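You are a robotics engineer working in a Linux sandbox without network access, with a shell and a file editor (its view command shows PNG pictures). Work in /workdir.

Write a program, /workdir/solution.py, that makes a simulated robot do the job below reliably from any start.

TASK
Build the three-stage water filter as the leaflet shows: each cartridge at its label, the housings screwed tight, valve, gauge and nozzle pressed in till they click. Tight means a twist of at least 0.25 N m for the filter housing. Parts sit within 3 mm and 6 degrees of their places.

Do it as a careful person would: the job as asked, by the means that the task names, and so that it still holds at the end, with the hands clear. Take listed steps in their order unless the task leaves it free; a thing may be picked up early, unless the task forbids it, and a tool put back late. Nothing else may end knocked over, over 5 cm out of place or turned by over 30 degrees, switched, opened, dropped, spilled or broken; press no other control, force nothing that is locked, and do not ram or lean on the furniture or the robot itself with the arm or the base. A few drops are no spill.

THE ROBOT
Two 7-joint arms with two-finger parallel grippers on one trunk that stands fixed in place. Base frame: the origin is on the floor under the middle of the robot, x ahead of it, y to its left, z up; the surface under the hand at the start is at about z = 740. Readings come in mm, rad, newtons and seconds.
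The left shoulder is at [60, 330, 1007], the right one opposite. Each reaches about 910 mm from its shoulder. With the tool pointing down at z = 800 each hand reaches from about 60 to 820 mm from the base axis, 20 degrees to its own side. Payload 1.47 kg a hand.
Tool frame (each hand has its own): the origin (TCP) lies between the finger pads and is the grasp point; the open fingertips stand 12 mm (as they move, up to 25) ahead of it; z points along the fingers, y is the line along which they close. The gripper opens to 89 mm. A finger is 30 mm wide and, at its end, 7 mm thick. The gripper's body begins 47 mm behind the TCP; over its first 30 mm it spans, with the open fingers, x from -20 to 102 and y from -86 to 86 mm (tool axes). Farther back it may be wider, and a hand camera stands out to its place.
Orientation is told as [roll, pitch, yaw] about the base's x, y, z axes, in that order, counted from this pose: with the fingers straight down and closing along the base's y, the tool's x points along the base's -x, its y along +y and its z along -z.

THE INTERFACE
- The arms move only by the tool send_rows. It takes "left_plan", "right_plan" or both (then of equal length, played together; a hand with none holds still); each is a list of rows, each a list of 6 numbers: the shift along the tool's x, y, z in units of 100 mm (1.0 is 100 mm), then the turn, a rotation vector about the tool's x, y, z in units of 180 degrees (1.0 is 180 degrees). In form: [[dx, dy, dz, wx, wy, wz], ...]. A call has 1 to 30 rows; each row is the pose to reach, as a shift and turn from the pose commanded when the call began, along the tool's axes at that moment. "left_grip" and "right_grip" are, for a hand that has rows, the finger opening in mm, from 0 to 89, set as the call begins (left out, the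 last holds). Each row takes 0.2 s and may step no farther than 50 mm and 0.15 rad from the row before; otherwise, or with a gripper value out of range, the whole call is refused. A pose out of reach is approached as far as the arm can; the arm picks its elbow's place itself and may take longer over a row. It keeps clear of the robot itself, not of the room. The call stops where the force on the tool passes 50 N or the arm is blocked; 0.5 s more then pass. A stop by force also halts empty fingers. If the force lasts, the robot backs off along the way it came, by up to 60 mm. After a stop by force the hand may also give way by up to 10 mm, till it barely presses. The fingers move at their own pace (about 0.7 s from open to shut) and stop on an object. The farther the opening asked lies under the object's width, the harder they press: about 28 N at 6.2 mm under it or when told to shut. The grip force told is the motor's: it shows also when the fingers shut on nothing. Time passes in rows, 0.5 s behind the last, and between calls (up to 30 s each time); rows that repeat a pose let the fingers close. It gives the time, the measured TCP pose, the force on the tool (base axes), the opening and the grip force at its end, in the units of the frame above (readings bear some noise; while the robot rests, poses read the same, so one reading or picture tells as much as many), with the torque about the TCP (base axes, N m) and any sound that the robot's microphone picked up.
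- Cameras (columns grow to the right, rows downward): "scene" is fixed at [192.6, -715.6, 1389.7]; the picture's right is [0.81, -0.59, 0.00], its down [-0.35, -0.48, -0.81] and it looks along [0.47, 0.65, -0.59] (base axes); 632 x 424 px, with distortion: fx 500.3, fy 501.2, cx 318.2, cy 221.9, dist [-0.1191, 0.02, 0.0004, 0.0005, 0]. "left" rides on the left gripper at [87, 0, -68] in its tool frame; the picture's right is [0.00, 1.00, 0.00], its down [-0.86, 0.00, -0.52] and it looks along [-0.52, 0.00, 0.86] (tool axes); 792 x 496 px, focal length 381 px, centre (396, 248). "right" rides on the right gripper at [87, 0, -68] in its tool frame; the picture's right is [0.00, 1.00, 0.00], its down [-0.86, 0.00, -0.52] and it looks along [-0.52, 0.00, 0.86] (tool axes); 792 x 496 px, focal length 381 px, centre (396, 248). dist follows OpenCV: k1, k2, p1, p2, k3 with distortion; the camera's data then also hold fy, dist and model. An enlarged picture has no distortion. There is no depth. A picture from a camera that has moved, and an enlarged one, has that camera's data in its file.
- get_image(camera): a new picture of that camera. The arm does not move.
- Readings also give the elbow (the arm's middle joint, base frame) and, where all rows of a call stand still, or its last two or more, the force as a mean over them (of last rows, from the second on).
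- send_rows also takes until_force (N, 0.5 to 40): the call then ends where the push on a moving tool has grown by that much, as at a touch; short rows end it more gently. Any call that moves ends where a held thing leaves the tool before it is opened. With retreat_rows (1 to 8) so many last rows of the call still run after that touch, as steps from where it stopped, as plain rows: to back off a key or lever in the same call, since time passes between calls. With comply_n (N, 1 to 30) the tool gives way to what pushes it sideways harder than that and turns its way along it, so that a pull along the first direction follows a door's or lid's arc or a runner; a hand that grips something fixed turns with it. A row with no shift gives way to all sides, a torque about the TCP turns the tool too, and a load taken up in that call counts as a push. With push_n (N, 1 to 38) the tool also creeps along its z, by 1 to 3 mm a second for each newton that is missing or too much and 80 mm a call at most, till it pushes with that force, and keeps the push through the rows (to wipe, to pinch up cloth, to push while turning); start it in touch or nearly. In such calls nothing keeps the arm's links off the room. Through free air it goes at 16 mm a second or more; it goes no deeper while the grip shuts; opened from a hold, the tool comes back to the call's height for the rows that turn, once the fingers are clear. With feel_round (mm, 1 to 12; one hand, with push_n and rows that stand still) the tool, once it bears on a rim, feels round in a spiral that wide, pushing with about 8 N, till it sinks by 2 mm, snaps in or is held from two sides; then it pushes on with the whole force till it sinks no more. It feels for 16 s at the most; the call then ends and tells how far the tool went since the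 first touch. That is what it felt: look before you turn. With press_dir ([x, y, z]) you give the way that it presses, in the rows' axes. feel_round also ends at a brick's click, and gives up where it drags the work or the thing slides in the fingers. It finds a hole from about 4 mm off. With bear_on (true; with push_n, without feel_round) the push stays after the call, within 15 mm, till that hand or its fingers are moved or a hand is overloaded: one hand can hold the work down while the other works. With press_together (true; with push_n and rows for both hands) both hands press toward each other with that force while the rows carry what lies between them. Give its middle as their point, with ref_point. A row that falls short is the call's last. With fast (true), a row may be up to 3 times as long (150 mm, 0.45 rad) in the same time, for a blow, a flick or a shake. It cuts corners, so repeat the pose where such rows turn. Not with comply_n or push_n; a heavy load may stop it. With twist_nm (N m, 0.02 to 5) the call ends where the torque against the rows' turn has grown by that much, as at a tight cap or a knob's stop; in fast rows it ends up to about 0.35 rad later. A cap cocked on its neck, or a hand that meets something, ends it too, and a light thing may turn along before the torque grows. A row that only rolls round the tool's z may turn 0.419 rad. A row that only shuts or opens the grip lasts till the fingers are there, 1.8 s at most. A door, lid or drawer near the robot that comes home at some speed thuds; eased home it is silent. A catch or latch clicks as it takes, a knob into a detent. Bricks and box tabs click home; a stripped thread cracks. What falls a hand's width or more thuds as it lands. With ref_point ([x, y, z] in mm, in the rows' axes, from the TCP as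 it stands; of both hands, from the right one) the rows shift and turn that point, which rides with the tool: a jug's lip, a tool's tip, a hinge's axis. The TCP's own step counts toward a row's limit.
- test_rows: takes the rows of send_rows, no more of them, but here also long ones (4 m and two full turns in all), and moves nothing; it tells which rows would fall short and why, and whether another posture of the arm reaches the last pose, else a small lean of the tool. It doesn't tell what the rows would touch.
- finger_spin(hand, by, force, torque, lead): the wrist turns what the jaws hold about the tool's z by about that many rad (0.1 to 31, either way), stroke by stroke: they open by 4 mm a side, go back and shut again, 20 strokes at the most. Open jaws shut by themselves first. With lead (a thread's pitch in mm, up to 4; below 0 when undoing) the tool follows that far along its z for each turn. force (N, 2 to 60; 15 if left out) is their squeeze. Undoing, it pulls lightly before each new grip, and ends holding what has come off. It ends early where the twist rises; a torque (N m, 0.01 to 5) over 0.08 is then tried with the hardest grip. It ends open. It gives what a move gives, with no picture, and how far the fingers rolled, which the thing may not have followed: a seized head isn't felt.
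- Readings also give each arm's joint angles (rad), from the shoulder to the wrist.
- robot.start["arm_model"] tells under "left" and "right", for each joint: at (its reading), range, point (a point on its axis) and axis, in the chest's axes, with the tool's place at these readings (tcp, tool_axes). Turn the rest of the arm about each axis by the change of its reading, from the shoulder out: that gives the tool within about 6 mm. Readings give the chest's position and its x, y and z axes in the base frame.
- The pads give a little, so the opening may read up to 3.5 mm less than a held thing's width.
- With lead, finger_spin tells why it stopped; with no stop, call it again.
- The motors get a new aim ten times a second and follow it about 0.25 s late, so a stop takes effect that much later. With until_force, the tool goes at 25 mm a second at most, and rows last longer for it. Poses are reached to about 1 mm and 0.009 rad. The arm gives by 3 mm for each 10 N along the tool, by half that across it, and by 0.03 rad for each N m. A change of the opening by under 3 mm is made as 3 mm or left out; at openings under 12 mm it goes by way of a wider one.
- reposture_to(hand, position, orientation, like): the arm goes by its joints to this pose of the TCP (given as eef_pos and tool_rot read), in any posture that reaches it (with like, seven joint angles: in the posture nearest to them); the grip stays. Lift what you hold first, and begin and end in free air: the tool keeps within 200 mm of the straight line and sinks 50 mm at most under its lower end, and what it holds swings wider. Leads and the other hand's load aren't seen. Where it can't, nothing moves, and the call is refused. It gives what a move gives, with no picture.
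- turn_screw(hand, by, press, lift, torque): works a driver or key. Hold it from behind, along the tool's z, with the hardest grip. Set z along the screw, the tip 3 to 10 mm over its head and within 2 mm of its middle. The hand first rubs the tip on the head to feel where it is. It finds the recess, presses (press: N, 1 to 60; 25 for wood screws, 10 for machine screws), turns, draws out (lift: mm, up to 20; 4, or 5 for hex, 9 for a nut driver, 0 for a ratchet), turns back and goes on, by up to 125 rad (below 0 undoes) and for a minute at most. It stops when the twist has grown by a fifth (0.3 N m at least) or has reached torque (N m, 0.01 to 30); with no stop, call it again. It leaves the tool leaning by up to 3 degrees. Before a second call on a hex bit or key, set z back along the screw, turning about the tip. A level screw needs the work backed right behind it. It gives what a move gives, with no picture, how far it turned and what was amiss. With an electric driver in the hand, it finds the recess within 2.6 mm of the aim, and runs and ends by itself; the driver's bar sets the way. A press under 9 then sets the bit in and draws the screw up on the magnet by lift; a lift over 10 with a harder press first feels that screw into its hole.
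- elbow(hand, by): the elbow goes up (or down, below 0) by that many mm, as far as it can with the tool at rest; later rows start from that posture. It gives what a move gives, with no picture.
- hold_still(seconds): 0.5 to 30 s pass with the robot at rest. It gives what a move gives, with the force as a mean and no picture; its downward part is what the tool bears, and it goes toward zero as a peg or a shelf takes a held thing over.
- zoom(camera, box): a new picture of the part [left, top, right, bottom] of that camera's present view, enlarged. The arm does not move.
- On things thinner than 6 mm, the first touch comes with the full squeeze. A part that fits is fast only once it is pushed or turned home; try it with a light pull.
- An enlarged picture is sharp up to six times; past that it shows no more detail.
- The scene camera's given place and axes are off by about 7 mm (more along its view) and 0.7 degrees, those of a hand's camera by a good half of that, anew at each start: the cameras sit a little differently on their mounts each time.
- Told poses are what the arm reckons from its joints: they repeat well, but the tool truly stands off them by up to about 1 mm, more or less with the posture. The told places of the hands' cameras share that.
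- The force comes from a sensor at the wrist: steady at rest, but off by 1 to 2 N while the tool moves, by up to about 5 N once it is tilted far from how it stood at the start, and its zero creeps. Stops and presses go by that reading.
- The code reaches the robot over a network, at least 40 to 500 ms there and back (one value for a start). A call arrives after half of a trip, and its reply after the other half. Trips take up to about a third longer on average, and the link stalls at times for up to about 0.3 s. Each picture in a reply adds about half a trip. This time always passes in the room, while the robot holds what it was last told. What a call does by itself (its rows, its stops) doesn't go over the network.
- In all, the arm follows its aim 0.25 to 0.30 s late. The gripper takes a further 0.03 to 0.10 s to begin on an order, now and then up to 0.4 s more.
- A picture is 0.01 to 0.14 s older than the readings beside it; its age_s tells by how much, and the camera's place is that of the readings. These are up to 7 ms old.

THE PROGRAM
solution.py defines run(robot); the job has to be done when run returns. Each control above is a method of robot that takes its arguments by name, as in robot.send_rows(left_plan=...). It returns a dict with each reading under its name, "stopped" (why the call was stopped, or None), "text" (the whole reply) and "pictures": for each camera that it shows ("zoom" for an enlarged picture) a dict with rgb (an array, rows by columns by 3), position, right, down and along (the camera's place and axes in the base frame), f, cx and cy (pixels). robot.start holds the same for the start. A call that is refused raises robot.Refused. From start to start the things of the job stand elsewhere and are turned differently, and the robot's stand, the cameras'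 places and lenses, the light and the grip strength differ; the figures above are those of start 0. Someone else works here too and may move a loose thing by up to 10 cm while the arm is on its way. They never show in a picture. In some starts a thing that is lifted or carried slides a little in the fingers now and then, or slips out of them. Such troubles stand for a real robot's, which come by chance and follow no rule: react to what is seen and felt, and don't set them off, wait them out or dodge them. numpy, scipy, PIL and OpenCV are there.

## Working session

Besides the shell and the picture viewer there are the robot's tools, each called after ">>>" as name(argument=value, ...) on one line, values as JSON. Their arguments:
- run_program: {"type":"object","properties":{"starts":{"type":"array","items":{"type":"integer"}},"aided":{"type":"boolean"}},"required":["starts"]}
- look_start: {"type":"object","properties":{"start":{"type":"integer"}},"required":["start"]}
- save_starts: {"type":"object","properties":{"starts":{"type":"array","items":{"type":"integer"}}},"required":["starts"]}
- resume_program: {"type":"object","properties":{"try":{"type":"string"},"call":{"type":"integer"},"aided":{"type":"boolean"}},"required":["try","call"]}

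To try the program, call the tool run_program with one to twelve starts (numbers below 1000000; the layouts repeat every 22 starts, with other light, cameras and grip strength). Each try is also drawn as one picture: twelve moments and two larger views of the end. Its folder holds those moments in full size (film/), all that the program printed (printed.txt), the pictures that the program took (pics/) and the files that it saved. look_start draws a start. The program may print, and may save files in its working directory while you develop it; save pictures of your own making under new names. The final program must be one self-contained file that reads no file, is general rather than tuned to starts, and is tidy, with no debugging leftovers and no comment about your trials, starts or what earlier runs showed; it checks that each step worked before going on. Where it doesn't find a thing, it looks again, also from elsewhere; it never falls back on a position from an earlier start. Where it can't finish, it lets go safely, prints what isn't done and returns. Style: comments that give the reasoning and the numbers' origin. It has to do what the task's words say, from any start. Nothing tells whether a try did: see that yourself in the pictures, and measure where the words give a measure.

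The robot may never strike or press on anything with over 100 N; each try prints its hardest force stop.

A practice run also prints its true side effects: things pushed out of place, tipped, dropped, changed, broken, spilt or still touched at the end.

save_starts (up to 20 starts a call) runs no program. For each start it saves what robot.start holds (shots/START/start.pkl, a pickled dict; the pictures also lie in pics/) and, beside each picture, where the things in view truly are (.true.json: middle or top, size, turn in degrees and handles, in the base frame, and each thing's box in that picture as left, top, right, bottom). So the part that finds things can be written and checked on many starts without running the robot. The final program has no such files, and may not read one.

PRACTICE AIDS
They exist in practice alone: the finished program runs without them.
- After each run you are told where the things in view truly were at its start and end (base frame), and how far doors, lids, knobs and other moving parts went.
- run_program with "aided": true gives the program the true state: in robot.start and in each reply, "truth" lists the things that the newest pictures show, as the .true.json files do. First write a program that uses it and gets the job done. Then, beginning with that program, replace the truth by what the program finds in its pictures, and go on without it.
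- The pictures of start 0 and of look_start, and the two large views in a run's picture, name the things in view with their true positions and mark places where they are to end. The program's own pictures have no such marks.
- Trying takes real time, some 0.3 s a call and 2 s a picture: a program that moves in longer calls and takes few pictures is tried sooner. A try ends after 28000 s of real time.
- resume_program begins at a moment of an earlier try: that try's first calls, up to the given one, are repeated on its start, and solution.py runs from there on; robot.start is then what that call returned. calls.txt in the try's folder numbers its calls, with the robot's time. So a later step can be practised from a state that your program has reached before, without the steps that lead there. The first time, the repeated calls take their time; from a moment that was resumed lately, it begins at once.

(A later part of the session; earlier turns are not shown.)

```bash
cd /workdir; for r in 006 007 008 009 010 011 012 013; do echo == $r; cut -c1-220 runs/${r}_start0/printed.txt | head -30; done
```

```text
== 006
M180_90_0 [660.  59. 997.] dt 2.5 dq [-0.01  0.    0.01 -0.01 -0.01  0.    0.01] dp [ 0.1 -0.2  0.3] None
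M180_60_0 [580.  20. 986.] dt 2.7 dq [ 0.02 -0.01 -0.03  0.01  0.02 -0.01 -0.01] dp [0.  0.2 0.3] None
M120_60_0 [620.  89. 986.] dt 7.3 dq [ 0.06 -0.01 -0.09 -0.01  0.05  0.   -0.03] dp [0.6 0.1 0. ] None
M90_65_0 [660.  81. 993.] dt 2.1 dq [ 0.03 -0.01 -0.06 -0.    0.04 -0.   -0.01] dp [ 0.  -0.3 -0.7] None
M60_75_0 [ 671.   38. 1000.] dt 2.0 dq [-0.01  0.01  0.03 -0.01 -0.02  0.01 -0.  ] dp [-0.5 -0.4  0.7] None
no ik M150_45_0 None
M180_80_-60 [640.  54. 997.] dt 5.6 dq [-0.02  0.    0.03 -0.   -0.02 -0.    0.02] dp [-0.2  0.1  0.5] None
M180_80_60 [601. -14. 990.] dt 6.2 dq [-0.01  0.    0.02 -0.   -0.02  0.01  0.01] dp [0.4 0.  0.2] None
M180_80_-120 [601.  54. 990.] dt 5.1 dq [-0.07  0.01  0.07 -0.   -0.03  0.    0.02] dp [ 0.2 -0.2 -0.2] None
M180_80_120 [601. -14. 990.] dt 5.2 dq [-0.    0.01  0.01 -0.01 -0.01  0.01  0.  ] dp [-0.2 -0.2 -0.6] None
M180_80_180 [582.  20. 987.] dt 2.9 dq [-0.01 -0.    0.02  0.   -0.01  0.    0.01] dp [-0.8 -0.  -0.2] None
boss side [521. 100. 920.] dt 5.6 dq [-0.17  0.    0.17  0.   -0.01 -0.    0.01] dp [ 0.   0.3 -0.1] None
boss top [674. 134. 923.] dt 4.6 dq [-0.02  0.01  0.04  0.   -0.03 -0.    0.01] dp [-0.1  0.3 -1. ] None
port side [539. 250. 920.] dt 8.1 dq [ 0.04  0.   -0.04 -0.   -0.02 -0.    0.02] dp [ 0.2 -0.1 -0.1] None
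port top [674. 214. 923.] dt 8.3 dq [-0.03  0.01  0.06  0.   -0.03 -0.01  0.02] dp [ 0.3 -0.4 -0.3] None
valve [722.  32. 896.] dt 7.9 dq [ 0.03 -0.01 -0.06 -0.    0.05 -0.02 -0.01] dp [-0.1 -0.2  0.2] None
housing lying [526. 426. 923.] dt 4.9 dq [-0.01  0.    0.01 -0.   -0.   -0.   -0.  ] dp [ 1.2 -0.9  0.2] None
housing lying [430. 316. 912.] dt 8.5 dq [ 0.05  0.01 -0.06 -0.01 -0.06  0.01  0.04] dp [ 0.1 -0.5  0. ] None
housing standing [395. 195. 932.] dt 3.5 dq [ 0.01  0.   -0.01  0.   -0.01 -0.    0.01] dp [ 0.   0.  -0.4] None
housing lying2 [648. 415. 898.] dt 8.3 dq [ 0.04  0.   -0.04 -0.01  0.02  0.01 -0.01] dp [ 0.2  0.2 -0.7] None
resin [564. 271. 922.] dt 9.1 dq [-0.16  0.01  0.16 -0.   -0.03  0.    0.02] dp [ 0.4  0.3 -0.5] None
leaflet [ 679.  170. 1022.] dt 3.7 dq [-0.02  0.    0.02 -0.   -0.01  0.    0.  ] dp [ 0.  -0.4 -1.1] None
ring top [ 622. -309.  908.] dt 3.1 dq [-0.02 -0.04  0.08 -0.02 -0.07  0.03  0.03] dp [ 0.   0.5 -0.7] None
ring side [ 348. -401.  890.] dt 6.4 dq [-0.01  0.03 -0.    0.01  0.01 -0.03 -0.01] dp [ 0.1  0.1 -0.7] None
tubes [ 526. -595.  917.] dt 8.5 dq [-0.01  0.05 -0.04  0.01  0.05 -0.04 -0.03] dp [-0.5 -0.3 -0.4] None
tubes top [ 606. -445.  970.] dt 8.1 dq [-0.02 -0.03  0.08 -0.01 -0.06  0.02  0.03] dp [ 0.2 -0.1 -0.6] None
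nozzle [ 822. -221.  914.] dt 7.6 dq [ 0.01  0.01 -0.05  0.    0.05 -0.   -0.01] dp [-0.4 -0.4  0.7] None
gauge [ 721. -209.  899.] dt 8.1 dq [-0.05 -0.05  0.07 -0.01 -0.09  0.04  0.05] dp [0.4 0.4 0.3] None
gauge [ 814. -134.  929.] dt 8.2 dq [ 0.    0.02 -0.04 -0.02  0.04  0.01 -0.01] dp [ 0.4 -0.3  0.1] None
block [ 728. -112.  932.] dt 4.1 dq [ 0.   -0.01  0.01  0.02 -0.01 -0.02  0.  ] dp [-0.7 -0.2  0.8] None
== 007
[ 450.          149.27828883 1076.39430582] [[ 1.29973765e-16 -1.00000000e+00  7.64343936e-18]
 [ 4.11904145e-01  4.65718228e-17 -9.11227181e-01]
 [ 9.11227181e-01  1.21583992e-16  4.11904145e-01]]
refused it found no way there; nothing moved
56 56.0
19 18.9
0 0.0
[600, -200, 950] [0.3 0.  0.3] 0.003 [ 2.367 -1.14  -1.454  1.618 -1.131  1.658  0.888] [285.1, -477.0, 1135.0] fkerr [ 0.2  0.2 -0. ] ext 533 1.7 [0.1, 0.0, -0.4] []
[660, -50, 900] [-0.7 -1.   0.4] 0.002 [ 2.957 -1.216 -1.703  1.093 -1.196  1.621  0.894] [342.1, -330.0, 1102.1] fkerr [0.1 0.9 0.6] ext 611 1.9 [0.3, 0.1, 0.0] []
[660, 50, 900] [  0.3 -71.1   0.2] 0.004 [ 3.061 -1.302 -1.592  0.972 -1.335  1.702  0.909] [346.0, -300.1, 1084.1] fkerr [ 0.9 -0.9  0.3] ext 623 1.1 [-0.4, -0.2, -0.4] []
[660, 120, 900] [  -0.4 -138.3    0.4] 0.003 [ 3.068 -1.302 -1.593  0.969 -1.335  1.702  0.908] [346.0, -298.1, 1084.1] fkerr [ 0.3 -0.5  0.1] ext 623 1.0 [0.2, 0.4, 0.0] []
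[700, -250, 900] [-1.5  0.9  0. ] 0.008 [ 2.101 -1.297 -1.576  1.983 -1.95   1.08   1.121] [247.9, -547.0, 1085.9] fkerr [ 0.2 -0.6 -0.3] ext 458 2.1 [-0.1, 0.8, -0.4] []
[880, -250, 830] [ 1.2 -2.9 -0.5] 0.003 [ 2.684 -1.546 -1.698  1.005 -1.916  0.901  0.714] [346.1, -413.0, 1007.2] fkerr [0.2 0.  1. ] ext 620 2.7 [0.2, 0.6, -0.5] []
[500, -250, 900] [0.6 2.1 0.2] 0.002 [ 1.522 -1.265 -1.567  2.883 -2.772  1.175  1.749] [99.0, -611.8, 1095.0] fkerr [0.5 0.1 0.8] ext 216 3.7 [0.3, 0.6, -0.7] []
[600, -150, 900] [-1.4 -0.2  0. ] 0.004 [ 2.316 -1.009 -1.927  2.517 -3.056  1.562  2.22 ] [271.1, -486.1, 1147.1] fkerr [ 0.3 -0.2 -0. ] ext 321 2.5 [0.4, 0.7, -0.7] []
[500, -150, 900] [ 0.8  0.  -0.6] 0.004 [ 1.819 -1.288 -1.578  2.293 -0.733  0.789  0.639] [180.2, -589.9, 1087.8] fkerr [ 0. -0.  0.] ext 382 4.5 [0.5, 0.5, -0.1] []
[500, -150, 900] [ 0.9 -0.2  0.9] 0.007 [ 3.037 -0.744 -2.086  1.663 -1.025  1.89   1.143] [281.1, -307.0, 1205.0] fkerr [-0.  -0.3 -0.4] ext 525 3.4 [0.3, 0.1, -0.1] []
[500, -150, 900] [-0.6  0.6 -0.7] 0.007 [ 2.627 -1.049 -1.819  1.442 -0.578  1.827  0.846] [312.1, -414.0, 1142.0] fkerr [ 0.4 -0.3 -0.3] ext 563 2.5 [-0.1, -0.1, 0.3] []
{'stopped': None, 'text': 'right hand would fall short: row 1, 2 (row 1: joint 1 at its end (1 is at the shoulder); short by 189.0 mm and 0.0 rad; another posture of the arm reaches the last pose)', 'right hand would fal
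== 008
above t 7.1 [595.9, -308.5, 860.4] F [-0.1, 0.1, 0.2] T [-0.02, -0.01, 0.0] w 88.9 0.0 |  
[596.4, -308.7, 860.4] [0.0, 0.002, -3.002]
[596.4, -308.7, 860.3] [0.0, 0.002, -3.002]
[596.4, -308.7, 860.3] [0.0, 0.002, -3.002]
pre t 12.6 [595.5, -308.8, 829.9] F [0.1, -0.1, 0.3] T [0.03, 0.01, 0.0] w 70.0 0.1 |  
at t 14.8 [596.3, -309.4, 776.6] F [0.2, -0.1, -0.1] T [0.02, 0.02, 0.01] w 70.0 0.2 |  
grip58 t 16.1 [596.0, -309.4, 776.4] F [0.2, 0.0, 0.1] T [0.0, 0.03, 0.01] w 58.1 0.1 |  
grip55 t 17.1 [596.0, -309.4, 776.5] F [0.0, 0.1, 0.1] T [-0.01, -0.01, 0.01] w 56.0 2.1 |  
lift t 19.1 [596.3, -309.4, 836.1] F [0.1, 0.1, 0.2] T [-0.02, 0.01, 0.0] w 54.9 0.2 |  
  TRUTH [('seal ring', [507.0, -322.0, 760.0], -82.0, 0), ('seal ring', [595.0, -309.0, 760.0], -81.0, 0), ('seal ring', [685.0, -296.0, 760.0], -82.0, 0)]
hover t 23.8 [640.3, -116.6, 819.7] F [0.1, 0.1, 0.2] T [-0.01, 0.02, -0.01] w 54.9 0.1 |  
0.3 [640.3, -116.6, 819.5] [0.0, 0.002, 3.14]
0.3 [640.4, -116.6, 819.6] [0.0, 0.002, 3.14]
0.3 [640.4, -116.6, 819.6] [0.0, 0.002, 3.14]
-0.3 [640.3, -116.6, 819.6] [0.0, 0.002, 3.14]
-0.3 [640.4, -116.6, 819.6] [0.0, 0.002, 3.14]
-0.3 [639.5, -117.6, 819.5] [0.0, 0.002, 3.14]
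down t 35.9 [640.3, -117.9, 791.4] F [-0.4, -0.1, 0.3] T [0.0, -0.03, -0.01] w 54.9 0.0 | stopped in row 11 (right hand): the force on the tool changed by as much as was asked; the commanded pose now lies on the row's li
open t 37.7 [640.4, -117.9, 791.5] F [0.1, 0.2, 0.0] T [-0.03, 0.02, 0.0] w 67.9 0.1 |  
  TRUTH [('seal ring', [507.0, -322.0, 760.0], -82.0, 0), ('seal ring', [595.0, -309.0, 760.0], -81.0, 0), ('seal ring', [685.0, -296.0, 760.0], -82.0, 0)]
tube grip t 46.1 [587.5, -424.3, 840.4] F [0.2, 0.3, 0.0] T [-0.03, 0.02, 0.0] w 12.9 21.7 |  
lift t 48.4 [587.7, -424.8, 930.1] F [0.3, 0.3, -0.1] T [-0.04, 0.05, -0.01] w 12.9 22.5 |  
  TRUTH [('core tube', [540.0, -414.0, 790.0], -103.0, 0), ('core tube', [588.0, -425.0, 881.0], -103.0, 0), ('core tube', [637.0, -436.0, 790.0], -103.0, 0), ('tube block', [588.0, -425.0, 755.0], -103.0, 0)]
tube down t 55.6 [639.8, -118.2, 864.5] F [0.4, 0.1, 0.1] T [-0.01, 0.03, -0.01] w 12.9 21.5 | stopped in row 13 (right hand): the force on the tool changed by as much as was asked; the commanded pose now lies on the row
  TRUTH [('core tube', [540.0, -414.0, 790.0], -103.0, 0), ('core tube', [640.0, -118.0, 814.0], -90.0, 1), ('core tube', [637.0, -436.0, 790.0], -103.0, 0)]
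feel t 73.6 [639.9, -117.9, 862.1] F [1.0, 0.1, 6.9] T [-0.1, -0.05, 0.0] w 12.9 21.3 |  ['the right tool went since the first touch: [-0.6, -0.2, -2.1]']
  TRUTH [('core tube', [540.0, -414.0, 790.0], -103.0, 0), ('core tube', [640.0, -118.0, 814.0], -74.0, 1), ('core tube', [637.0, -436.0, 790.0], -103.0, 0)]
  TRUTH [('core tube', [540.0, -414.0, 790.0], -103.0, 0), ('core tube', [640.0, -118.0, 814.0], -74.0, 0), ('core tube', [637.0, -436.0, 790.0], -103.0, 0)]
== 009
grip53 t 36.8 [596.0, -308.7, 775.8] F [0.1, 0.2, 0.0] T [-0.03, 0.02, 0.0] w 56.0 10.4 |  
grip50 t 38.0 [596.0, -308.7, 775.8] F [0.1, 0.3, 0.2] T [-0.06, 0.02, 0.0] w 56.0 21.4 |  
grip46 t 39.7 [596.1, -308.7, 775.8] F [0.1, 0.3, 0.0] T [-0.05, 0.01, -0.01] w 56.0 28.0 |  
lift t 41.6 [596.1, -308.9, 833.3] F [-0.1, 0.3, -0.1] T [-0.03, -0.02, -0.01] w 45.5 0.1 | stopped in row 2 (right hand): the held thing left the tool; the commanded pose is now the measured one 
  TRUTH [('seal ring', [508.0, -327.0, 760.0], -81.0, 0), ('seal ring', [596.0, -306.0, 761.0], -79.0, 9), ('seal ring', [686.0, -298.0, 760.0], -81.0, 0)]
hover t 45.0 [640.3, -118.8, 819.7] F [0.0, 0.2, -0.3] T [-0.03, -0.01, -0.01] w 45.5 0.1 |  
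down t 48.7 [640.1, -118.1, 792.9] F [0.0, 0.1, 0.6] T [-0.01, 0.03, 0.0] w 45.5 0.0 | stopped in row 10 (right hand): the force on the tool changed by as much as was asked; the commanded pose now lies on the row's line,
open t 50.7 [640.1, -118.1, 792.9] F [0.1, 0.2, -0.2] T [-0.03, 0.02, 0.0] w 67.5 0.2 |  
  TRUTH [('seal ring', [508.0, -327.0, 760.0], -81.0, 0), ('seal ring', [596.0, -306.0, 761.0], -79.0, 9), ('seal ring', [686.0, -298.0, 760.0], -81.0, 0)]
tube down t 68.6 [640.3, -118.0, 878.2] F [0.2, 0.3, -0.4] T [-0.04, 0.02, -0.01] w 12.9 18.1 | stopped in row 8 (right hand): the force on the tool changed by as much as was asked; the commanded pose now lies on the row
cart grip t 83.5 [630.4, 273.2, 809.0] F [0.8, -1.7, -0.6] T [0.18, 0.03, 0.12] w 37.4 27.4 |  
  TRUTH [('resin cartridge', [635.0, 271.0, 926.0], -55.0, 0)]
  TRUTH [('resin cartridge', [640.0, -118.0, 903.0], -60.0, 0)]
cart down t 95.5 [636.9, -115.6, 853.0] F [1.1, -1.7, -0.5] T [0.19, 0.07, 0.1] w 37.4 27.1 | stopped in row 23 (left hand): the force on the tool changed by as much as was asked; the commanded pose now lies on the row's
  TRUTH [('resin cartridge', [641.0, -119.0, 820.0], -60.0, 0)]
  TRUTH [('resin cartridge', [641.0, -119.0, 820.0], -60.0, 0)]
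h grip t 110.2 [523.5, 244.0, 815.1] F [0.9, -1.9, -0.3] T [0.22, 0.04, 0.12] w 53.2 27.9 |  
  TRUTH [('filter housing', [549.0, 388.0, 767.0], 31.0, 90), ('filter housing', [526.0, 243.0, 958.0], -114.0, 0), ('filter housing', [735.0, 376.0, 767.0], 156.0, 90)]
  TRUTH [('filter housing', [549.0, 388.0, 767.0], 31.0, 90), ('filter housing', [640.0, -120.0, 917.0], -119.0, 0), ('filter housing', [735.0, 376.0, 767.0], 156.0, 90)]
h down t 123.6 [637.2, -115.9, 857.1] F [-2.0, 0.2, 0.3] T [0.19, 0.02, 0.13] w 52.5 27.8 | stopped in row 25 (left hand): the force on the tool changed by as much as was asked; the commanded pose now lies on the row's l
  TRUTH [('filter housing', [549.0, 388.0, 767.0], 31.0, 90), ('filter housing', [640.0, -118.0, 828.0], -114.0, 0), ('filter housing', [735.0, 376.0, 767.0], 156.0, 90)]
  TRUTH [('filter housing', [549.0, 388.0, 767.0], 31.0, 90), ('filter housing', [640.0, -118.0, 828.0], -114.0, 0), ('filter housing', [735.0, 376.0, 767.0], 156.0, 90)]
at t 139.3 [640.1, -117.8, 871.3] F [0.5, 0.7, -0.1] T [-0.1, 0.07, 0.0] w 70.0 0.0 |  
spin t 158.0 [639.3, -118.1, 869.8] F [0.5, 0.7, -0.3] T [-0.11, 0.06, 0.0] w 66.5 0.0 |  ['fingers rolled: 3.997', 'strokes: 3']
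  TRUTH [('filter housing', [549.0, 388.0, 767.0], 31.0, 90), ('filter housing', [640.0, -118.0, 827.0], 16.0, 0), ('filter housing', [735.0, 376.0, 767.0], 156.0, 90)]
spin t 177.1 [639.2, -118.2, 867.8] F [0.9, 0.5, -0.3] T [-0.08, 0.12, -0.01] w 66.5 0.1 |  ['fingers rolled: 3.997', 'strokes: 3']
  TRUTH [('filter housing', [549.0, 388.0, 767.0], 31.0, 90), ('filter housing', [640.0, -118.0, 825.0], 146.0, 0), ('filter housing', [735.0, 376.0, 767.0], 156.0, 90)]
spin t 195.0 [639.9, -117.7, 866.3] F [0.5, 0.6, -0.2] T [-0.1, 0.08, -0.01] w 67.5 0.2 |  ['fingers rolled: 3.997', 'strokes: 2']
  TRUTH [('filter housing', [549.0, 388.0, 767.0], 31.0, 90), ('filter housing', [640.0, -118.0, 823.0], -83.0, 0), ('filter housing', [735.0, 376.0, 767.0], 156.0, 90)]
== 010
at t 10.2 [596.1, -309.6, 779.8] F [0.0, -0.1, 0.2] T [0.01, 0.0, 0.0] w 67.9 0.1 |  
grip t 11.7 [596.0, -309.5, 780.0] F [0.2, -0.1, 0.4] T [-0.02, 0.02, 0.0] w 56.0 24.7 |  
lift t 13.5 [595.8, -308.6, 787.8] F [0.2, 0.1, -0.2] T [-0.01, 0.03, 0.0] w 45.8 0.1 | stopped in row 4 (right hand): the held thing left the tool; the commanded pose is now the measured one 
  TRUTH [('seal ring', [507.0, -322.0, 760.0], -82.0, 0), ('seal ring', [595.0, -305.0, 761.0], 89.0, 173), ('seal ring', [685.0, -296.0, 760.0], -82.0, 0)]
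lift2 t 15.4 [596.2, -308.7, 858.2] F [0.2, 0.3, -0.1] T [-0.05, 0.04, 0.0] w 45.8 0.1 |  
hover t 18.2 [640.2, -119.0, 819.7] F [0.0, 0.3, -0.1] T [-0.04, 0.0, 0.0] w 45.8 0.0 |  
  TRUTH [('seal ring', [507.0, -322.0, 760.0], -82.0, 0), ('seal ring', [595.0, -305.0, 761.0], 89.0, 173), ('seal ring', [685.0, -296.0, 760.0], -82.0, 0)]
down t 21.9 [640.4, -117.8, 792.8] F [-0.2, -0.2, 0.7] T [0.02, 0.02, 0.0] w 45.8 0.0 | stopped in row 12 (right hand): the force on the tool changed by as much as was asked; the commanded pose now lies on the row's line
  TRUTH [('seal ring', [507.0, -322.0, 760.0], -82.0, 0), ('seal ring', [595.0, -305.0, 761.0], 89.0, 173), ('seal ring', [685.0, -296.0, 760.0], -82.0, 0)]
open t 23.6 [640.4, -117.8, 792.8] F [0.0, 0.0, 0.3] T [0.01, 0.0, -0.01] w 67.9 0.2 |  
  TRUTH [('seal ring', [507.0, -322.0, 760.0], -82.0, 0), ('seal ring', [595.0, -305.0, 761.0], 89.0, 173), ('seal ring', [685.0, -296.0, 760.0], -82.0, 0)]
at t 30.7 [506.9, -321.6, 778.8] F [0.2, 0.1, 0.3] T [-0.02, 0.03, 0.0] w 67.9 0.1 |  
grip t 32.2 [506.7, -321.6, 778.8] F [0.2, 0.1, 0.3] T [-0.02, 0.03, 0.0] w 56.0 25.1 |  
lift t 34.0 [506.5, -321.7, 786.4] F [0.1, 0.2, -0.4] T [-0.03, 0.02, 0.0] w 46.5 1.1 | stopped in row 4 (right hand): the held thing left the tool; the commanded pose is now the measured one 
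  TRUTH [('seal ring', [507.0, -322.0, 769.0], -81.0, 9), ('seal ring', [595.0, -305.0, 761.0], 89.0, 173), ('seal ring', [685.0, -296.0, 760.0], -82.0, 0)]
lift2 t 35.8 [505.5, -321.9, 855.8] F [0.4, 0.4, -0.3] T [-0.05, 0.06, 0.0] w 45.8 0.0 |  
hover t 39.1 [640.1, -30.0, 820.8] F [-0.1, 0.1, -0.1] T [-0.02, -0.01, 0.0] w 45.8 0.1 |  
  TRUTH [('seal ring', [507.0, -323.0, 760.0], -83.0, 0), ('seal ring', [595.0, -305.0, 761.0], 89.0, 173), ('seal ring', [685.0, -296.0, 760.0], -82.0, 0)]
down t 42.7 [640.3, -30.0, 792.8] F [-0.2, -0.1, 0.7] T [-0.05, 0.02, 0.01] w 45.8 0.0 | stopped in row 12 (right hand): the force on the tool changed by as much as was asked; the commanded pose now lies on the row's lin
  TRUTH [('seal ring', [507.0, -323.0, 760.0], -83.0, 0), ('seal ring', [595.0, -305.0, 761.0], 89.0, 173), ('seal ring', [685.0, -296.0, 760.0], -82.0, 0)]
open t 44.7 [640.2, -29.8, 792.7] F [0.3, 0.1, -0.2] T [-0.01, 0.04, 0.0] w 67.9 0.1 |  
  TRUTH [('seal ring', [507.0, -323.0, 760.0], -83.0, 0), ('seal ring', [595.0, -305.0, 761.0], 89.0, 173), ('seal ring', [685.0, -296.0, 760.0], -82.0, 0)]
at t 51.5 [684.0, -295.9, 776.0] F [0.1, 0.1, -0.4] T [-0.02, 0.01, 0.0] w 67.9 0.1 |  
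grip t 53.0 [684.2, -295.7, 776.3] F [0.2, 0.7, 0.1] T [-0.06, 0.02, 0.01] w 56.0 24.9 |  
lift t 54.8 [684.6, -296.4, 785.8] F [0.2, 0.2, -0.6] T [-0.03, 0.04, -0.01] w 46.5 0.9 | stopped in row 4 (right hand): the held thing left the tool; the commanded pose is now the measured one 
  TRUTH [('seal ring', [507.0, -323.0, 760.0], -83.0, 0), ('seal ring', [595.0, -305.0, 761.0], 89.0, 173), ('seal ring', [687.0, -297.0, 763.0], -82.0, 4)]
lift2 t 56.7 [684.4, -295.9, 855.8] F [0.2, 0.2, -0.3] T [-0.03, 0.04, 0.0] w 45.8 0.1 |  
hover t 59.7 [640.5, 57.3, 819.0] F [0.3, 0.1, -0.9] T [-0.01, 0.04, 0.0] w 45.8 0.0 |  
  TRUTH [('seal ring', [507.0, -323.0, 760.0], -83.0, 0), ('seal ring', [595.0, -305.0, 761.0], 89.0, 173), ('seal ring', [686.0, -296.0, 760.0], -83.0, 0)]
down t 63.4 [640.4, 58.0, 792.5] F [0.2, 0.6, 0.3] T [-0.05, 0.02, 0.0] w 45.8 0.0 | stopped in row 12 (right hand): the force on the tool changed by as much as was asked; the commanded pose now lies on the row's line, a
== 011
grip t 11.5 [595.3, -309.4, 777.5] F [0.1, -0.2, 0.3] T [0.02, 0.03, 0.0] w 56.0 4.8 |  
lift t 12.8 [595.0, -309.2, 783.8] F [0.0, 0.1, 0.0] T [-0.01, 0.0, -0.01] w 53.9 0.1 | stopped in row 4 (right hand): the held thing left the tool; the commanded pose is now the measured one 
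lift2 t 14.8 [595.0, -309.2, 853.8] F [0.1, 0.0, 0.1] T [-0.01, 0.02, 0.0] w 53.9 0.1 |  
hover t 19.2 [640.2, -116.3, 812.3] F [0.2, 0.0, 0.1] T [-0.01, 0.03, 0.0] w 53.9 0.0 |  
  TRUTH [('seal ring', [507.0, -322.0, 760.0], -82.0, 0), ('seal ring', [596.0, -310.0, 760.0], -81.0, 0), ('seal ring', [685.0, -296.0, 760.0], -82.0, 0)]
down t 22.5 [640.8, -117.9, 791.6] F [-0.1, -0.1, 0.8] T [0.0, 0.02, 0.01] w 53.9 0.2 | stopped in row 10 (right hand): the force on the tool changed by as much as was asked; the commanded pose now lies on the row's line
  TRUTH [('seal ring', [507.0, -322.0, 760.0], -82.0, 0), ('seal ring', [596.0, -310.0, 760.0], -81.0, 0), ('seal ring', [685.0, -296.0, 760.0], -82.0, 0)]
grip t 32.6 [507.2, -321.1, 778.5] F [0.0, 0.3, 0.2] T [-0.06, 0.02, 0.0] w 56.0 13.2 |  
lift t 34.0 [507.6, -321.7, 785.8] F [0.2, 0.2, -0.1] T [-0.03, 0.03, 0.0] w 50.4 0.1 | stopped in row 4 (right hand): the held thing left the tool; the commanded pose is now the measured one 
lift2 t 36.0 [507.2, -322.1, 855.3] F [0.4, 0.1, -0.3] T [-0.02, 0.07, -0.01] w 53.5 0.1 |  
hover t 41.1 [639.2, -28.5, 811.6] F [0.2, 0.2, -0.1] T [-0.02, 0.02, -0.01] w 53.5 0.0 |  
  TRUTH [('seal ring', [507.0, -324.0, 760.0], -82.0, 0), ('seal ring', [596.0, -310.0, 760.0], -81.0, 0), ('seal ring', [685.0, -296.0, 760.0], -82.0, 0)]
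down t 44.2 [640.9, -29.4, 791.6] F [-0.3, 0.2, 1.9] T [-0.07, 0.04, -0.01] w 52.1 0.0 | stopped in row 9 (right hand): the force on the tool changed by as much as was asked; the commanded pose now lies on the row's line
  TRUTH [('seal ring', [507.0, -324.0, 760.0], -82.0, 0), ('seal ring', [596.0, -310.0, 760.0], -81.0, 0), ('seal ring', [685.0, -296.0, 760.0], -82.0, 0)]
grip t 54.5 [685.0, -296.1, 777.0] F [0.2, 0.2, -0.1] T [-0.03, 0.04, 0.0] w 56.0 16.9 |  
lift t 55.9 [685.5, -296.7, 783.8] F [0.1, -0.7, 1.6] T [-0.03, 0.07, 0.01] w 50.0 2.8 | stopped in row 4 (right hand): the held thing left the tool; the commanded pose is now the measured one 
lift2 t 57.8 [685.7, -296.4, 853.8] F [0.4, 0.3, -0.1] T [-0.04, 0.05, 0.0] w 49.3 0.0 |  
hover t 62.4 [640.0, 60.4, 811.7] F [0.3, 0.2, 0.2] T [-0.03, 0.03, 0.0] w 49.3 0.0 |  
  TRUTH [('seal ring', [507.0, -324.0, 760.0], -82.0, 0), ('seal ring', [596.0, -311.0, 760.0], -81.0, 0), ('seal ring', [684.0, -294.0, 761.0], -81.0, 5)]
down t 65.5 [639.6, 58.5, 792.4] F [0.3, 0.3, 0.2] T [-0.06, 0.03, 0.0] w 49.3 0.5 | stopped in row 9 (right hand): the force on the tool changed by as much as was asked; the commanded pose now lies on the row's line, as
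  TRUTH [('seal ring', [507.0, -324.0, 760.0], -82.0, 0), ('seal ring', [596.0, -311.0, 760.0], -81.0, 0), ('seal ring', [684.0, -294.0, 761.0], -81.0, 5)]
== 012
grip t 11.5 [596.8, -309.0, 783.4] F [-0.1, 0.2, 3.1] T [0.07, 0.04, 0.0] w 53.2 1.3 |  
     [([596.0, -308.0, 762.0], 5), ([596.0, -309.0, 750.0], 0)]
lift t 13.1 [595.9, -309.1, 783.3] F [1.8, 0.2, 2.4] T [0.06, 0.03, -0.05] w 53.2 1.3 |  
     [([595.0, -308.0, 762.0], 5), ([595.0, -309.0, 750.0], 0)]
lift t 15.1 [595.0, -309.2, 785.3] F [0.1, 0.0, 0.1] T [0.0, 0.0, -0.01] w 52.8 0.1 |  
     [([594.0, -308.0, 760.0], 0), ([595.0, -309.0, 750.0], 0)]
lift t 17.1 [596.9, -308.6, 788.3] F [0.2, 0.0, -0.1] T [0.01, 0.02, 0.0] w 52.8 0.0 |  
     [([594.0, -308.0, 760.0], 0), ([595.0, -309.0, 750.0], 0)]
grip t 27.9 [508.0, -320.6, 784.2] F [0.1, 0.2, -0.2] T [-0.04, 0.01, 0.0] w 50.4 0.0 | stopped in row 1 (right hand): the held thing left the tool; the commanded  
     [([506.0, -324.0, 760.0], 0), ([595.0, -309.0, 750.0], 0)]
lift t 29.9 [508.1, -321.6, 784.0] F [1.1, 1.3, 2.0] T [-0.08, -0.01, 0.02] w 50.4 0.0 |  
     [([506.0, -325.0, 760.0], 1), ([595.0, -310.0, 750.0], 0)]
lift t 31.7 [505.8, -322.4, 783.7] F [0.7, 0.4, 0.6] T [-0.07, 0.01, 0.01] w 50.8 0.3 |  
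     [([504.0, -326.0, 765.0], 11), ([593.0, -310.0, 750.0], 0)]
lift t 33.8 [507.5, -321.6, 787.8] F [0.2, 0.3, -0.2] T [-0.06, 0.03, 0.0] w 50.4 0.2 |  
     [([505.0, -325.0, 760.0], 0), ([593.0, -310.0, 750.0], 0)]
grip t 45.0 [685.9, -296.2, 772.2] F [0.2, 0.1, 0.0] T [-0.01, 0.03, 0.01] w 55.6 13.8 |  
     [([682.0, -297.0, 760.0], 0), ([593.0, -310.0, 750.0], 0)]
lift t 47.5 [684.7, -295.7, 774.8] F [0.4, 0.0, -0.2] T [0.0, 0.06, -0.01] w 54.9 11.4 |  
     [([682.0, -296.0, 761.0], 2), ([593.0, -310.0, 750.0], 0)]
lift t 49.4 [684.6, -295.7, 778.1] F [0.1, 0.4, -0.5] T [-0.06, 0.01, 0.0] w 53.2 5.1 | stopped in row 4 (right hand): the held thing left the tool; the commanded  
     [([682.0, -296.0, 762.0], 2), ([593.0, -310.0, 750.0], 0)]
lift t 52.0 [685.8, -296.8, 783.6] F [0.0, -1.0, 3.2] T [0.05, 0.04, 0.02] w 52.5 2.4 |  
     [([683.0, -296.0, 761.0], 3), ([593.0, -310.0, 750.0], 0)]
== 013
grip t 12.1 [684.5, -296.1, 777.5] F [0.6, -0.1, 0.3] T [-0.01, 0.08, -0.01] w 56.0 13.9 |  
   t 13.6 56.0 13.9 [0.1, 0.0, 0.2]
   t 15.1 56.0 13.8 [0.2, 0.3, 0.3]
   t 16.6 56.0 13.4 [0.1, 0.2, 0.3]
   t 18.1 56.0 13.7 [0.1, 0.2, 0.4]
     [([685.0, -297.0, 761.0], 2), ([596.0, -309.0, 750.0], 0)]
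lift t 20.2 [684.7, -296.1, 781.2] F [0.2, 0.1, 0.1] T [-0.02, 0.03, -0.01] w 52.1 2.7 | stopped in row 4 (right hand): the held thing left the tool; the commanded  
   t 21.7 55.3 9.8 [0.1, 0.1, 0.0]
   t 23.2 51.4 0.0 [0.3, 0.1, -0.1]
     [([685.0, -290.0, 760.0], 16), ([596.0, -310.0, 750.0], 0)]
lift t 25.6 [684.4, -296.3, 790.9] F [0.1, 0.2, -0.4] T [-0.04, 0.03, 0.0] w 51.4 0.1 |  
   t 27.1 51.4 0.1 [0.3, 0.4, -0.2]
     [([685.0, -290.0, 760.0], 16), ([596.0, -310.0, 750.0], 0)]
lift t 29.0 [684.5, -296.1, 851.5] F [0.2, 0.2, 0.2] T [-0.04, 0.01, -0.01] w 51.4 0.0 |  
     [([685.0, -290.0, 760.0], 16), ([596.0, -310.0, 750.0], 0)]
grip t 35.5 [595.6, -308.9, 777.7] F [0.2, 0.2, 0.4] T [-0.02, 0.03, 0.0] w 56.0 27.7 |  
   t 37.0 56.0 27.9 [0.1, 0.4, 0.3]
   t 38.5 56.0 28.3 [0.3, 0.0, 0.3]
   t 40.0 56.0 27.5 [0.3, 0.3, 0.2]
   t 41.5 56.0 28.3 [0.2, 0.3, 0.3]
     [([596.0, -309.0, 760.0], 0), ([596.0, -310.0, 750.0], 0)]
lift t 44.1 [597.5, -308.8, 785.1] F [-0.5, 0.1, 1.1] T [-0.04, 0.03, -0.01] w 30.4 2.2 | stopped in row 4 (right hand): the held thing left the tool; the commanded  
   t 45.6 30.4 1.4 [-0.1, 0.3, 0.0]
   t 47.1 30.4 1.8 [0.0, 0.3, 0.0]
     [([598.0, -309.0, 763.0], 0), ([597.0, -309.0, 750.0], 0)]
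lift t 49.7 [597.9, -308.5, 795.7] F [0.3, 0.3, -0.5] T [-0.06, 0.04, -0.01] w 30.4 2.1 |  
   t 51.2 30.4 1.7 [0.1, 0.2, -0.4]
     [([598.0, -309.0, 773.0], 0), ([597.0, -309.0, 750.0], 0)]
lift t 53.0 [597.2, -308.6, 855.0] F [0.2, 0.5, -0.9] T [-0.08, 0.03, -0.01] w 30.4 1.9 |  
     [([599.0, -309.0, 833.0], 0), ([597.0, -309.0, 750.0], 0)]
```

```bash
cd /workdir && tail -n +30 runs/013_start0/printed.txt | cut -c1-200; for r in 014_start0 014_start22 014_start44 015_start0 015_start22 016_start0 017_start0; do echo == $r; cut -c1-170 runs/${r}/printed.txt | head -45; done
```

```text
     [([599.0, -309.0, 833.0], 0), ([597.0, -309.0, 750.0], 0)]
     [([400.0, -200.0, 742.0], 0), ([597.0, -309.0, 750.0], 0)]
post t 67.4 [595.6, -309.0, 774.6] F [-0.1, 0.2, 0.3] T [-0.07, -0.01, -0.01] w 50.8 27.9 |  
grip t 76.6 [507.4, -322.2, 778.1] F [0.2, 0.1, 2.1] T [0.0, 0.07, 0.01] w 56.0 27.9 |  
   t 78.1 56.0 27.8 [0.1, 0.2, 2.3]
   t 79.6 56.0 27.8 [0.5, 0.4, 2.2]
   t 81.2 56.0 28.2 [0.1, 0.0, 2.1]
   t 82.7 56.0 27.7 [0.5, 0.3, 2.1]
     [([508.0, -322.0, 760.0], 0), ([597.0, -309.0, 750.0], 0)]
lift t 85.2 [509.0, -319.6, 789.2] F [-1.0, 3.3, 7.4] T [0.06, 0.17, 0.02] w 17.8 4.2 | stopped in row 4 (right hand): the held thing left the tool; the commanded  
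   t 86.7 0.0 20.3 [-0.2, 1.0, 5.1]
   t 88.2 0.0 20.6 [-0.1, 0.5, 5.0]
     [([511.0, -337.0, 761.0], 4), ([600.0, -317.0, 750.0], 0)]
lift t 90.6 [509.2, -322.0, 795.6] F [0.3, 0.4, -0.4] T [-0.06, 0.03, -0.01] w 0.0 20.2 |  
   t 92.1 0.0 20.3 [0.4, 0.4, -0.5]
     [([511.0, -337.0, 761.0], 5), ([600.0, -317.0, 750.0], 0)]
lift t 93.9 [508.9, -322.3, 855.3] F [0.2, 0.5, -0.5] T [-0.07, 0.02, -0.01] w 0.0 20.3 |  
     [([511.0, -337.0, 761.0], 5), ([600.0, -317.0, 750.0], 0)]
== 014_start0
0 w30 z777.5 step1 w0 56.0 stop (785.3, 30.8, 1.7) held True rel [-1.3  0.7 23. ] margin -0.3 tilt 1 w 30.8 F 2.1 -> [0.9 0.1 0. ] 0
1 w36 z777.5 step1 w0 56.0 stop (785.0, 36.4, 1.5) held False rel [-0.5  0.3 97.1] margin -74.8 tilt 0 w 35.7 F 0.1
2 w44 z777 step1 w0 56.0 stop (781.3, 44.4, 0.0) held False rel [-0.4 -0.4 97.5] margin -76.1 tilt 0 w 43.8 F 0.1
3 w30 z776 step1 w0 56.0 stop (785.9, 27.6, 6.1) held False rel [-2.1 -1.1 99.6] margin -76.9 tilt 0 w 28.3 F 0.1
4 w36 z776 step2 w0 56.0 stop (785.0, 36.4, 2.4) held False rel [ 1.  -0.2 97.4] margin -75.1 tilt 0 w 35.7 F 0.1
5 w24 z777.5 step1 w0 56.0 stop (789.2, 22.4, 1.4) held False rel [ 2.8  9.9 98.1] margin -75.2 tilt 16 w 22.8 F 0.1
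6 w36 z777.5 step4 w0 56.0 stop (788.9, 36.4, 0.4) held False rel [-0.4  0.4 96.4] margin -74.1 tilt 6 w 36.0 F 0.0
7 w30 z777.5 step4 w0 55.3 stop (785.9, 29.7, -0.4) held True rel [ 1.5  0.7 23. ] margin -0.3 tilt 1 w 28.0 F 3.5 -> [0. 0. 0.] 0
8 skip [ 696. -311.  758.] 27
9 skip [ 512. -322.  761.] 8
10 w33 z779 step2 w0 55.3 stop (785.2, 33.9, 0.6) held False rel [ 1.7 -0.3 98.2] margin -75.7 tilt 0 w 32.9 F 0.1
11 skip [ 696. -316.  756.] 32
== 014_start22
0 w44 z777 step1 w0 55.9 stop (781.3, 51.5, 0.0) held False rel [ 1.5 -1.3 94. ] margin -72.5 tilt 5 w 42.8 F 0.1
1 w30 z776 step1 w0 55.9 stop (786.1, 30.8, 0.5) held True rel [-0.2  0.3 23.6] margin -0.9 tilt 0 w 30.8 F 1.5 -> [0. 0. 0.] 0
2 w36 z776 step2 w0 55.9 stop (790.2, 35.6, -0.2) held False rel [-0.4 -0.8 97.1] margin -74.8 tilt 0 w 35.6 F 0.1
3 skip [ 509. -320.  761.] 3
4 w36 z777.5 step4 w0 55.9 stop (786.0, 32.4, 1.0) held False rel [ 1.4 -0.7 97.6] margin -75.3 tilt 0 w 35.6 F 0.1
5 w30 z777.5 step4 w0 55.7 stop (790.2, 29.7, 0.7) held False rel [-4.6  3.7 97.3] margin -74.6 tilt 7 w 29.7 F 0.0
6 skip [ 510. -321.  761.] 3
7 w33 z775 step2 w0 55.9 stop (785.8, 34.0, 6.3) held False rel [-1.5 -1.1 98. ] margin -75.5 tilt 0 w 32.4 F 0.1
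8 skip [ 685. -299.  761.] 10
9 skip [ 510. -320.  761.] 3
10 w30 z777.5 step1 w0 55.9 stop (786.4, 30.4, 0.0) held True rel [-1.2  0.4 23.1] margin -0.4 tilt 0 w 30.4 F 2.4 -> [0. 1. 0.] 0
11 skip [ 686. -300.  761.] 11
== 014_start44
0 w36 z777.5 step1 w0 56.1 stop (785.5, 36.4, 1.7) held False rel [-0.5 -0.5 97.1] margin -74.8 tilt 0 w 35.7 F 0.0
1 w44 z777 step1 w0 56.1 stop (780.7, 43.9, 2.1) held False rel [ 0.9 -0.2 96.6] margin -75.2 tilt 0 w 43.5 F 0.1
2 w30 z776 step1 w0 56.1 stop (785.0, 30.3, 1.2) held True rel [ 2.4 -0.3 22.1] margin 0.6 tilt 0 w 30.3 F 2.0 -> [-0.1  0.5  0. ] 0
3 w36 z776 step2 w0 56.1 stop (784.7, 34.3, 0.2) held False rel [ 1.  -1.5 97.8] margin -75.5 tilt 0 w 34.3 F 0.0
4 w24 z777.5 step1 w0 56.1 stop (786.6, 26.9, -0.4) held True rel [-0.7 -0.4 22.4] margin 0.5 tilt 0 w 26.9 F 8.3 -> [1. 1. 0.] 0
5 w36 z777.5 step4 w0 56.1 stop (785.6, 34.3, -0.1) held False rel [ 1.3 -1.1 98.7] margin -76.4 tilt 0 w 35.7 F 0.0
6 skip [ 513. -322.  761.] 4
7 w40 z777.5 step2 w0 56.1 stop (785.2, 41.1, 0.2) held False rel [ 1.   6.8 98. ] margin -76.1 tilt 13 w 40.1 F 0.1
8 w33 z775 step2 w0 56.1 stop (784.8, 33.7, 0.1) held True rel [-0.2 -1.1 21.8] margin 0.7 tilt 0 w 33.7 F 0.8 -> [-0.1  0.5  0. ] 0
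9 skip [ 515. -324.  761.] 8
10 skip [ 604. -315.  760.] 13
11 w30 z777.5 step1 w0 56.1 stop (788.8, 29.9, 11.5) held False rel [ 4.1  1.6 87.6] margin -64.9 tilt 7 w 29.6 F 0.0
== 015_start0
0 w24 z774 step30 stop (823.1, 23.4, 0.1) held False rel [ 0.5  4.4 99. ] tilt 9 w 23.4 F 0.1
1 w22 z773 step50 stop (821.7, 52.5, 27.6) held False rel [-0.2  8.6 66. ] tilt 6 w 22.0 F 0.1
2 skip
3 skip
4 skip
5 skip
6 skip
7 skip
8 skip
== 015_start22
0 w26 z775 step20 stop (824.4, 26.9, 0.1) held False rel [-0.9 -3.8 99.3] tilt 0 w 26.9 F 0.0
1 w20 z775 step50 stop (823.0, 46.7, 5.7) held False rel [-0.2 -0.5 67.5] tilt 0 w 20.0 F 0.0
2 w26 z773 step50 stop (820.8, 50.8, 27.7) held False rel [ 51.8  -1.3 119. ] tilt 0 w 50.8 F 27.9
3 skip
4 skip
5 skip
6 skip
7 skip
8 skip
== 016_start0
above [400.2, -199.3, 880.2] F [0.3, 0.3, -0.3] w 67.9 0.1 [400.0, -200.0, 742.0] 0 
table grip 52 [400.8, -200.1, 765.7] F [-0.7, 0.4, 5.2] w 52.1 1.0 [400.0, -200.0, 742.0] 0 
table grip 46 [401.2, -200.6, 766.5] F [-1.6, -1.6, 7.6] w 46.5 0.8 [400.0, -199.0, 742.0] 0 
up [401.1, -200.3, 766.4] F [-0.8, -2.7, 11.2] w 46.9 2.4 [400.0, -199.0, 742.0] 0 
table grip 40 [401.5, -200.0, 767.6] F [-0.8, -2.7, 13.4] w 39.9 3.4 [400.0, -197.0, 742.0] 0 
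up [401.4, -199.7, 767.5] F [-0.5, -3.0, 16.3] w 40.2 4.8 [400.0, -197.0, 742.0] 0 
table grip 34 [401.2, -200.0, 768.2] F [-0.4, 0.1, 2.4] w 32.9 0.1 [400.0, -197.0, 742.0] 0 ): the held thing left the tool;
table grip 24 [401.3, -200.4, 768.6] F [-0.4, -0.7, 3.9] w 23.1 0.6 [400.0, -197.0, 742.0] 0 
up [401.2, -200.1, 776.4] F [0.3, 0.4, -0.4] w 22.8 0.1 [400.0, -197.0, 742.0] 0 
air 30 [401.3, -200.1, 777.5] F [0.4, 0.6, -0.5] w 30.1 0.1 [400.0, -197.0, 742.0] 0 
  later [401.3, -200.1, 777.5] F [0.4, 0.8, -0.6] w 30.1 0.1 [400.0, -197.0, 742.0] 0 
air 35 [401.3, -200.1, 777.5] F [0.3, 0.4, -0.5] w 34.6 0.1 [400.0, -197.0, 742.0] 0 
  later [401.3, -200.1, 777.5] F [0.4, 0.4, -0.7] w 34.6 0.0 [400.0, -197.0, 742.0] 0 
air 40 [401.2, -200.1, 777.5] F [0.2, 0.6, -0.4] w 39.9 0.1 [400.0, -197.0, 742.0] 0 
  later [401.3, -200.1, 777.5] F [0.3, 0.5, -0.6] w 39.9 0.1 [400.0, -197.0, 742.0] 0 
air 45 [401.3, -200.1, 777.5] F [0.2, 0.8, -0.4] w 44.8 0.1 [400.0, -197.0, 742.0] 0 
  later [401.3, -200.1, 777.5] F [0.3, 0.5, -0.7] w 44.8 0.1 [400.0, -197.0, 742.0] 0 
air 49 [401.3, -200.1, 777.5] F [0.2, 0.5, -0.8] w 48.6 0.1 [400.0, -197.0, 742.0] 0 
  later [401.3, -200.1, 777.5] F [0.5, 0.8, -0.5] w 48.6 0.1 [400.0, -197.0, 742.0] 0 
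air 53 [401.3, -200.1, 777.5] F [0.5, 0.6, -0.7] w 52.8 0.1 [400.0, -197.0, 742.0] 0 
  later [401.3, -200.1, 777.5] F [0.4, 0.7, -0.6] w 52.8 0.0 [400.0, -197.0, 742.0] 0 
above [507.9, -322.5, 859.0] F [0.6, 0.8, -0.4] w 67.9 0.1 [508.0, -322.0, 760.0] 0 
grip [508.3, -321.8, 776.0] F [0.3, 0.6, -0.2] w 56.0 25.3 [508.0, -322.0, 760.0] 0 
side [505.2, -322.3, 776.3] F [0.8, 0.8, -0.3] w 56.0 24.7 [505.0, -323.0, 760.0] 0 
diag [502.9, -321.9, 777.0] F [0.6, 0.7, -0.4] w 54.9 21.4 [504.0, -322.0, 761.0] 0 
diag [502.8, -320.5, 780.0] F [0.7, 1.6, 1.8] w 52.8 12.8 [504.0, -321.0, 763.0] 6 ): the held thing left the tool;
diag [500.7, -321.6, 779.6] F [1.1, 1.2, 0.7] w 55.6 25.9 [503.0, -322.0, 762.0] 5 
diag [498.8, -322.2, 780.2] F [1.4, 0.8, 0.2] w 56.0 27.5 [501.0, -322.0, 762.0] 5 
diag [496.9, -322.6, 780.0] F [0.9, 0.7, 0.2] w 56.0 27.7 [499.0, -323.0, 762.0] 5 
== 017_start0
   pivoted [ 506. -323.  763.] 0 24.8 11.0 [-0.4, 0.7, 4.2] 
0 (25, -20, 20, 28, 7) stop (811.0, 24.8, 0.0, 'row 3 ') held False rel [-2.9 -1.6 98.5] tilt 9 w 24.8 F 0.0
1 (25, -20, 20, 28, 7) stop (813.6, 24.8, 0.0, 'row 15') held False rel [-3.6  1.4 99.1] tilt 8 w 24.8 F 0.1
2 (25, -20, 20, 28, 7) stop (813.0, 26.9, 7.0, '') held False rel [ -6.3 -17.4 102.3] tilt 26 w 24.8 F 0.1
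3 skip
4 skip
5 skip
6 skip
7 skip
8 skip
```

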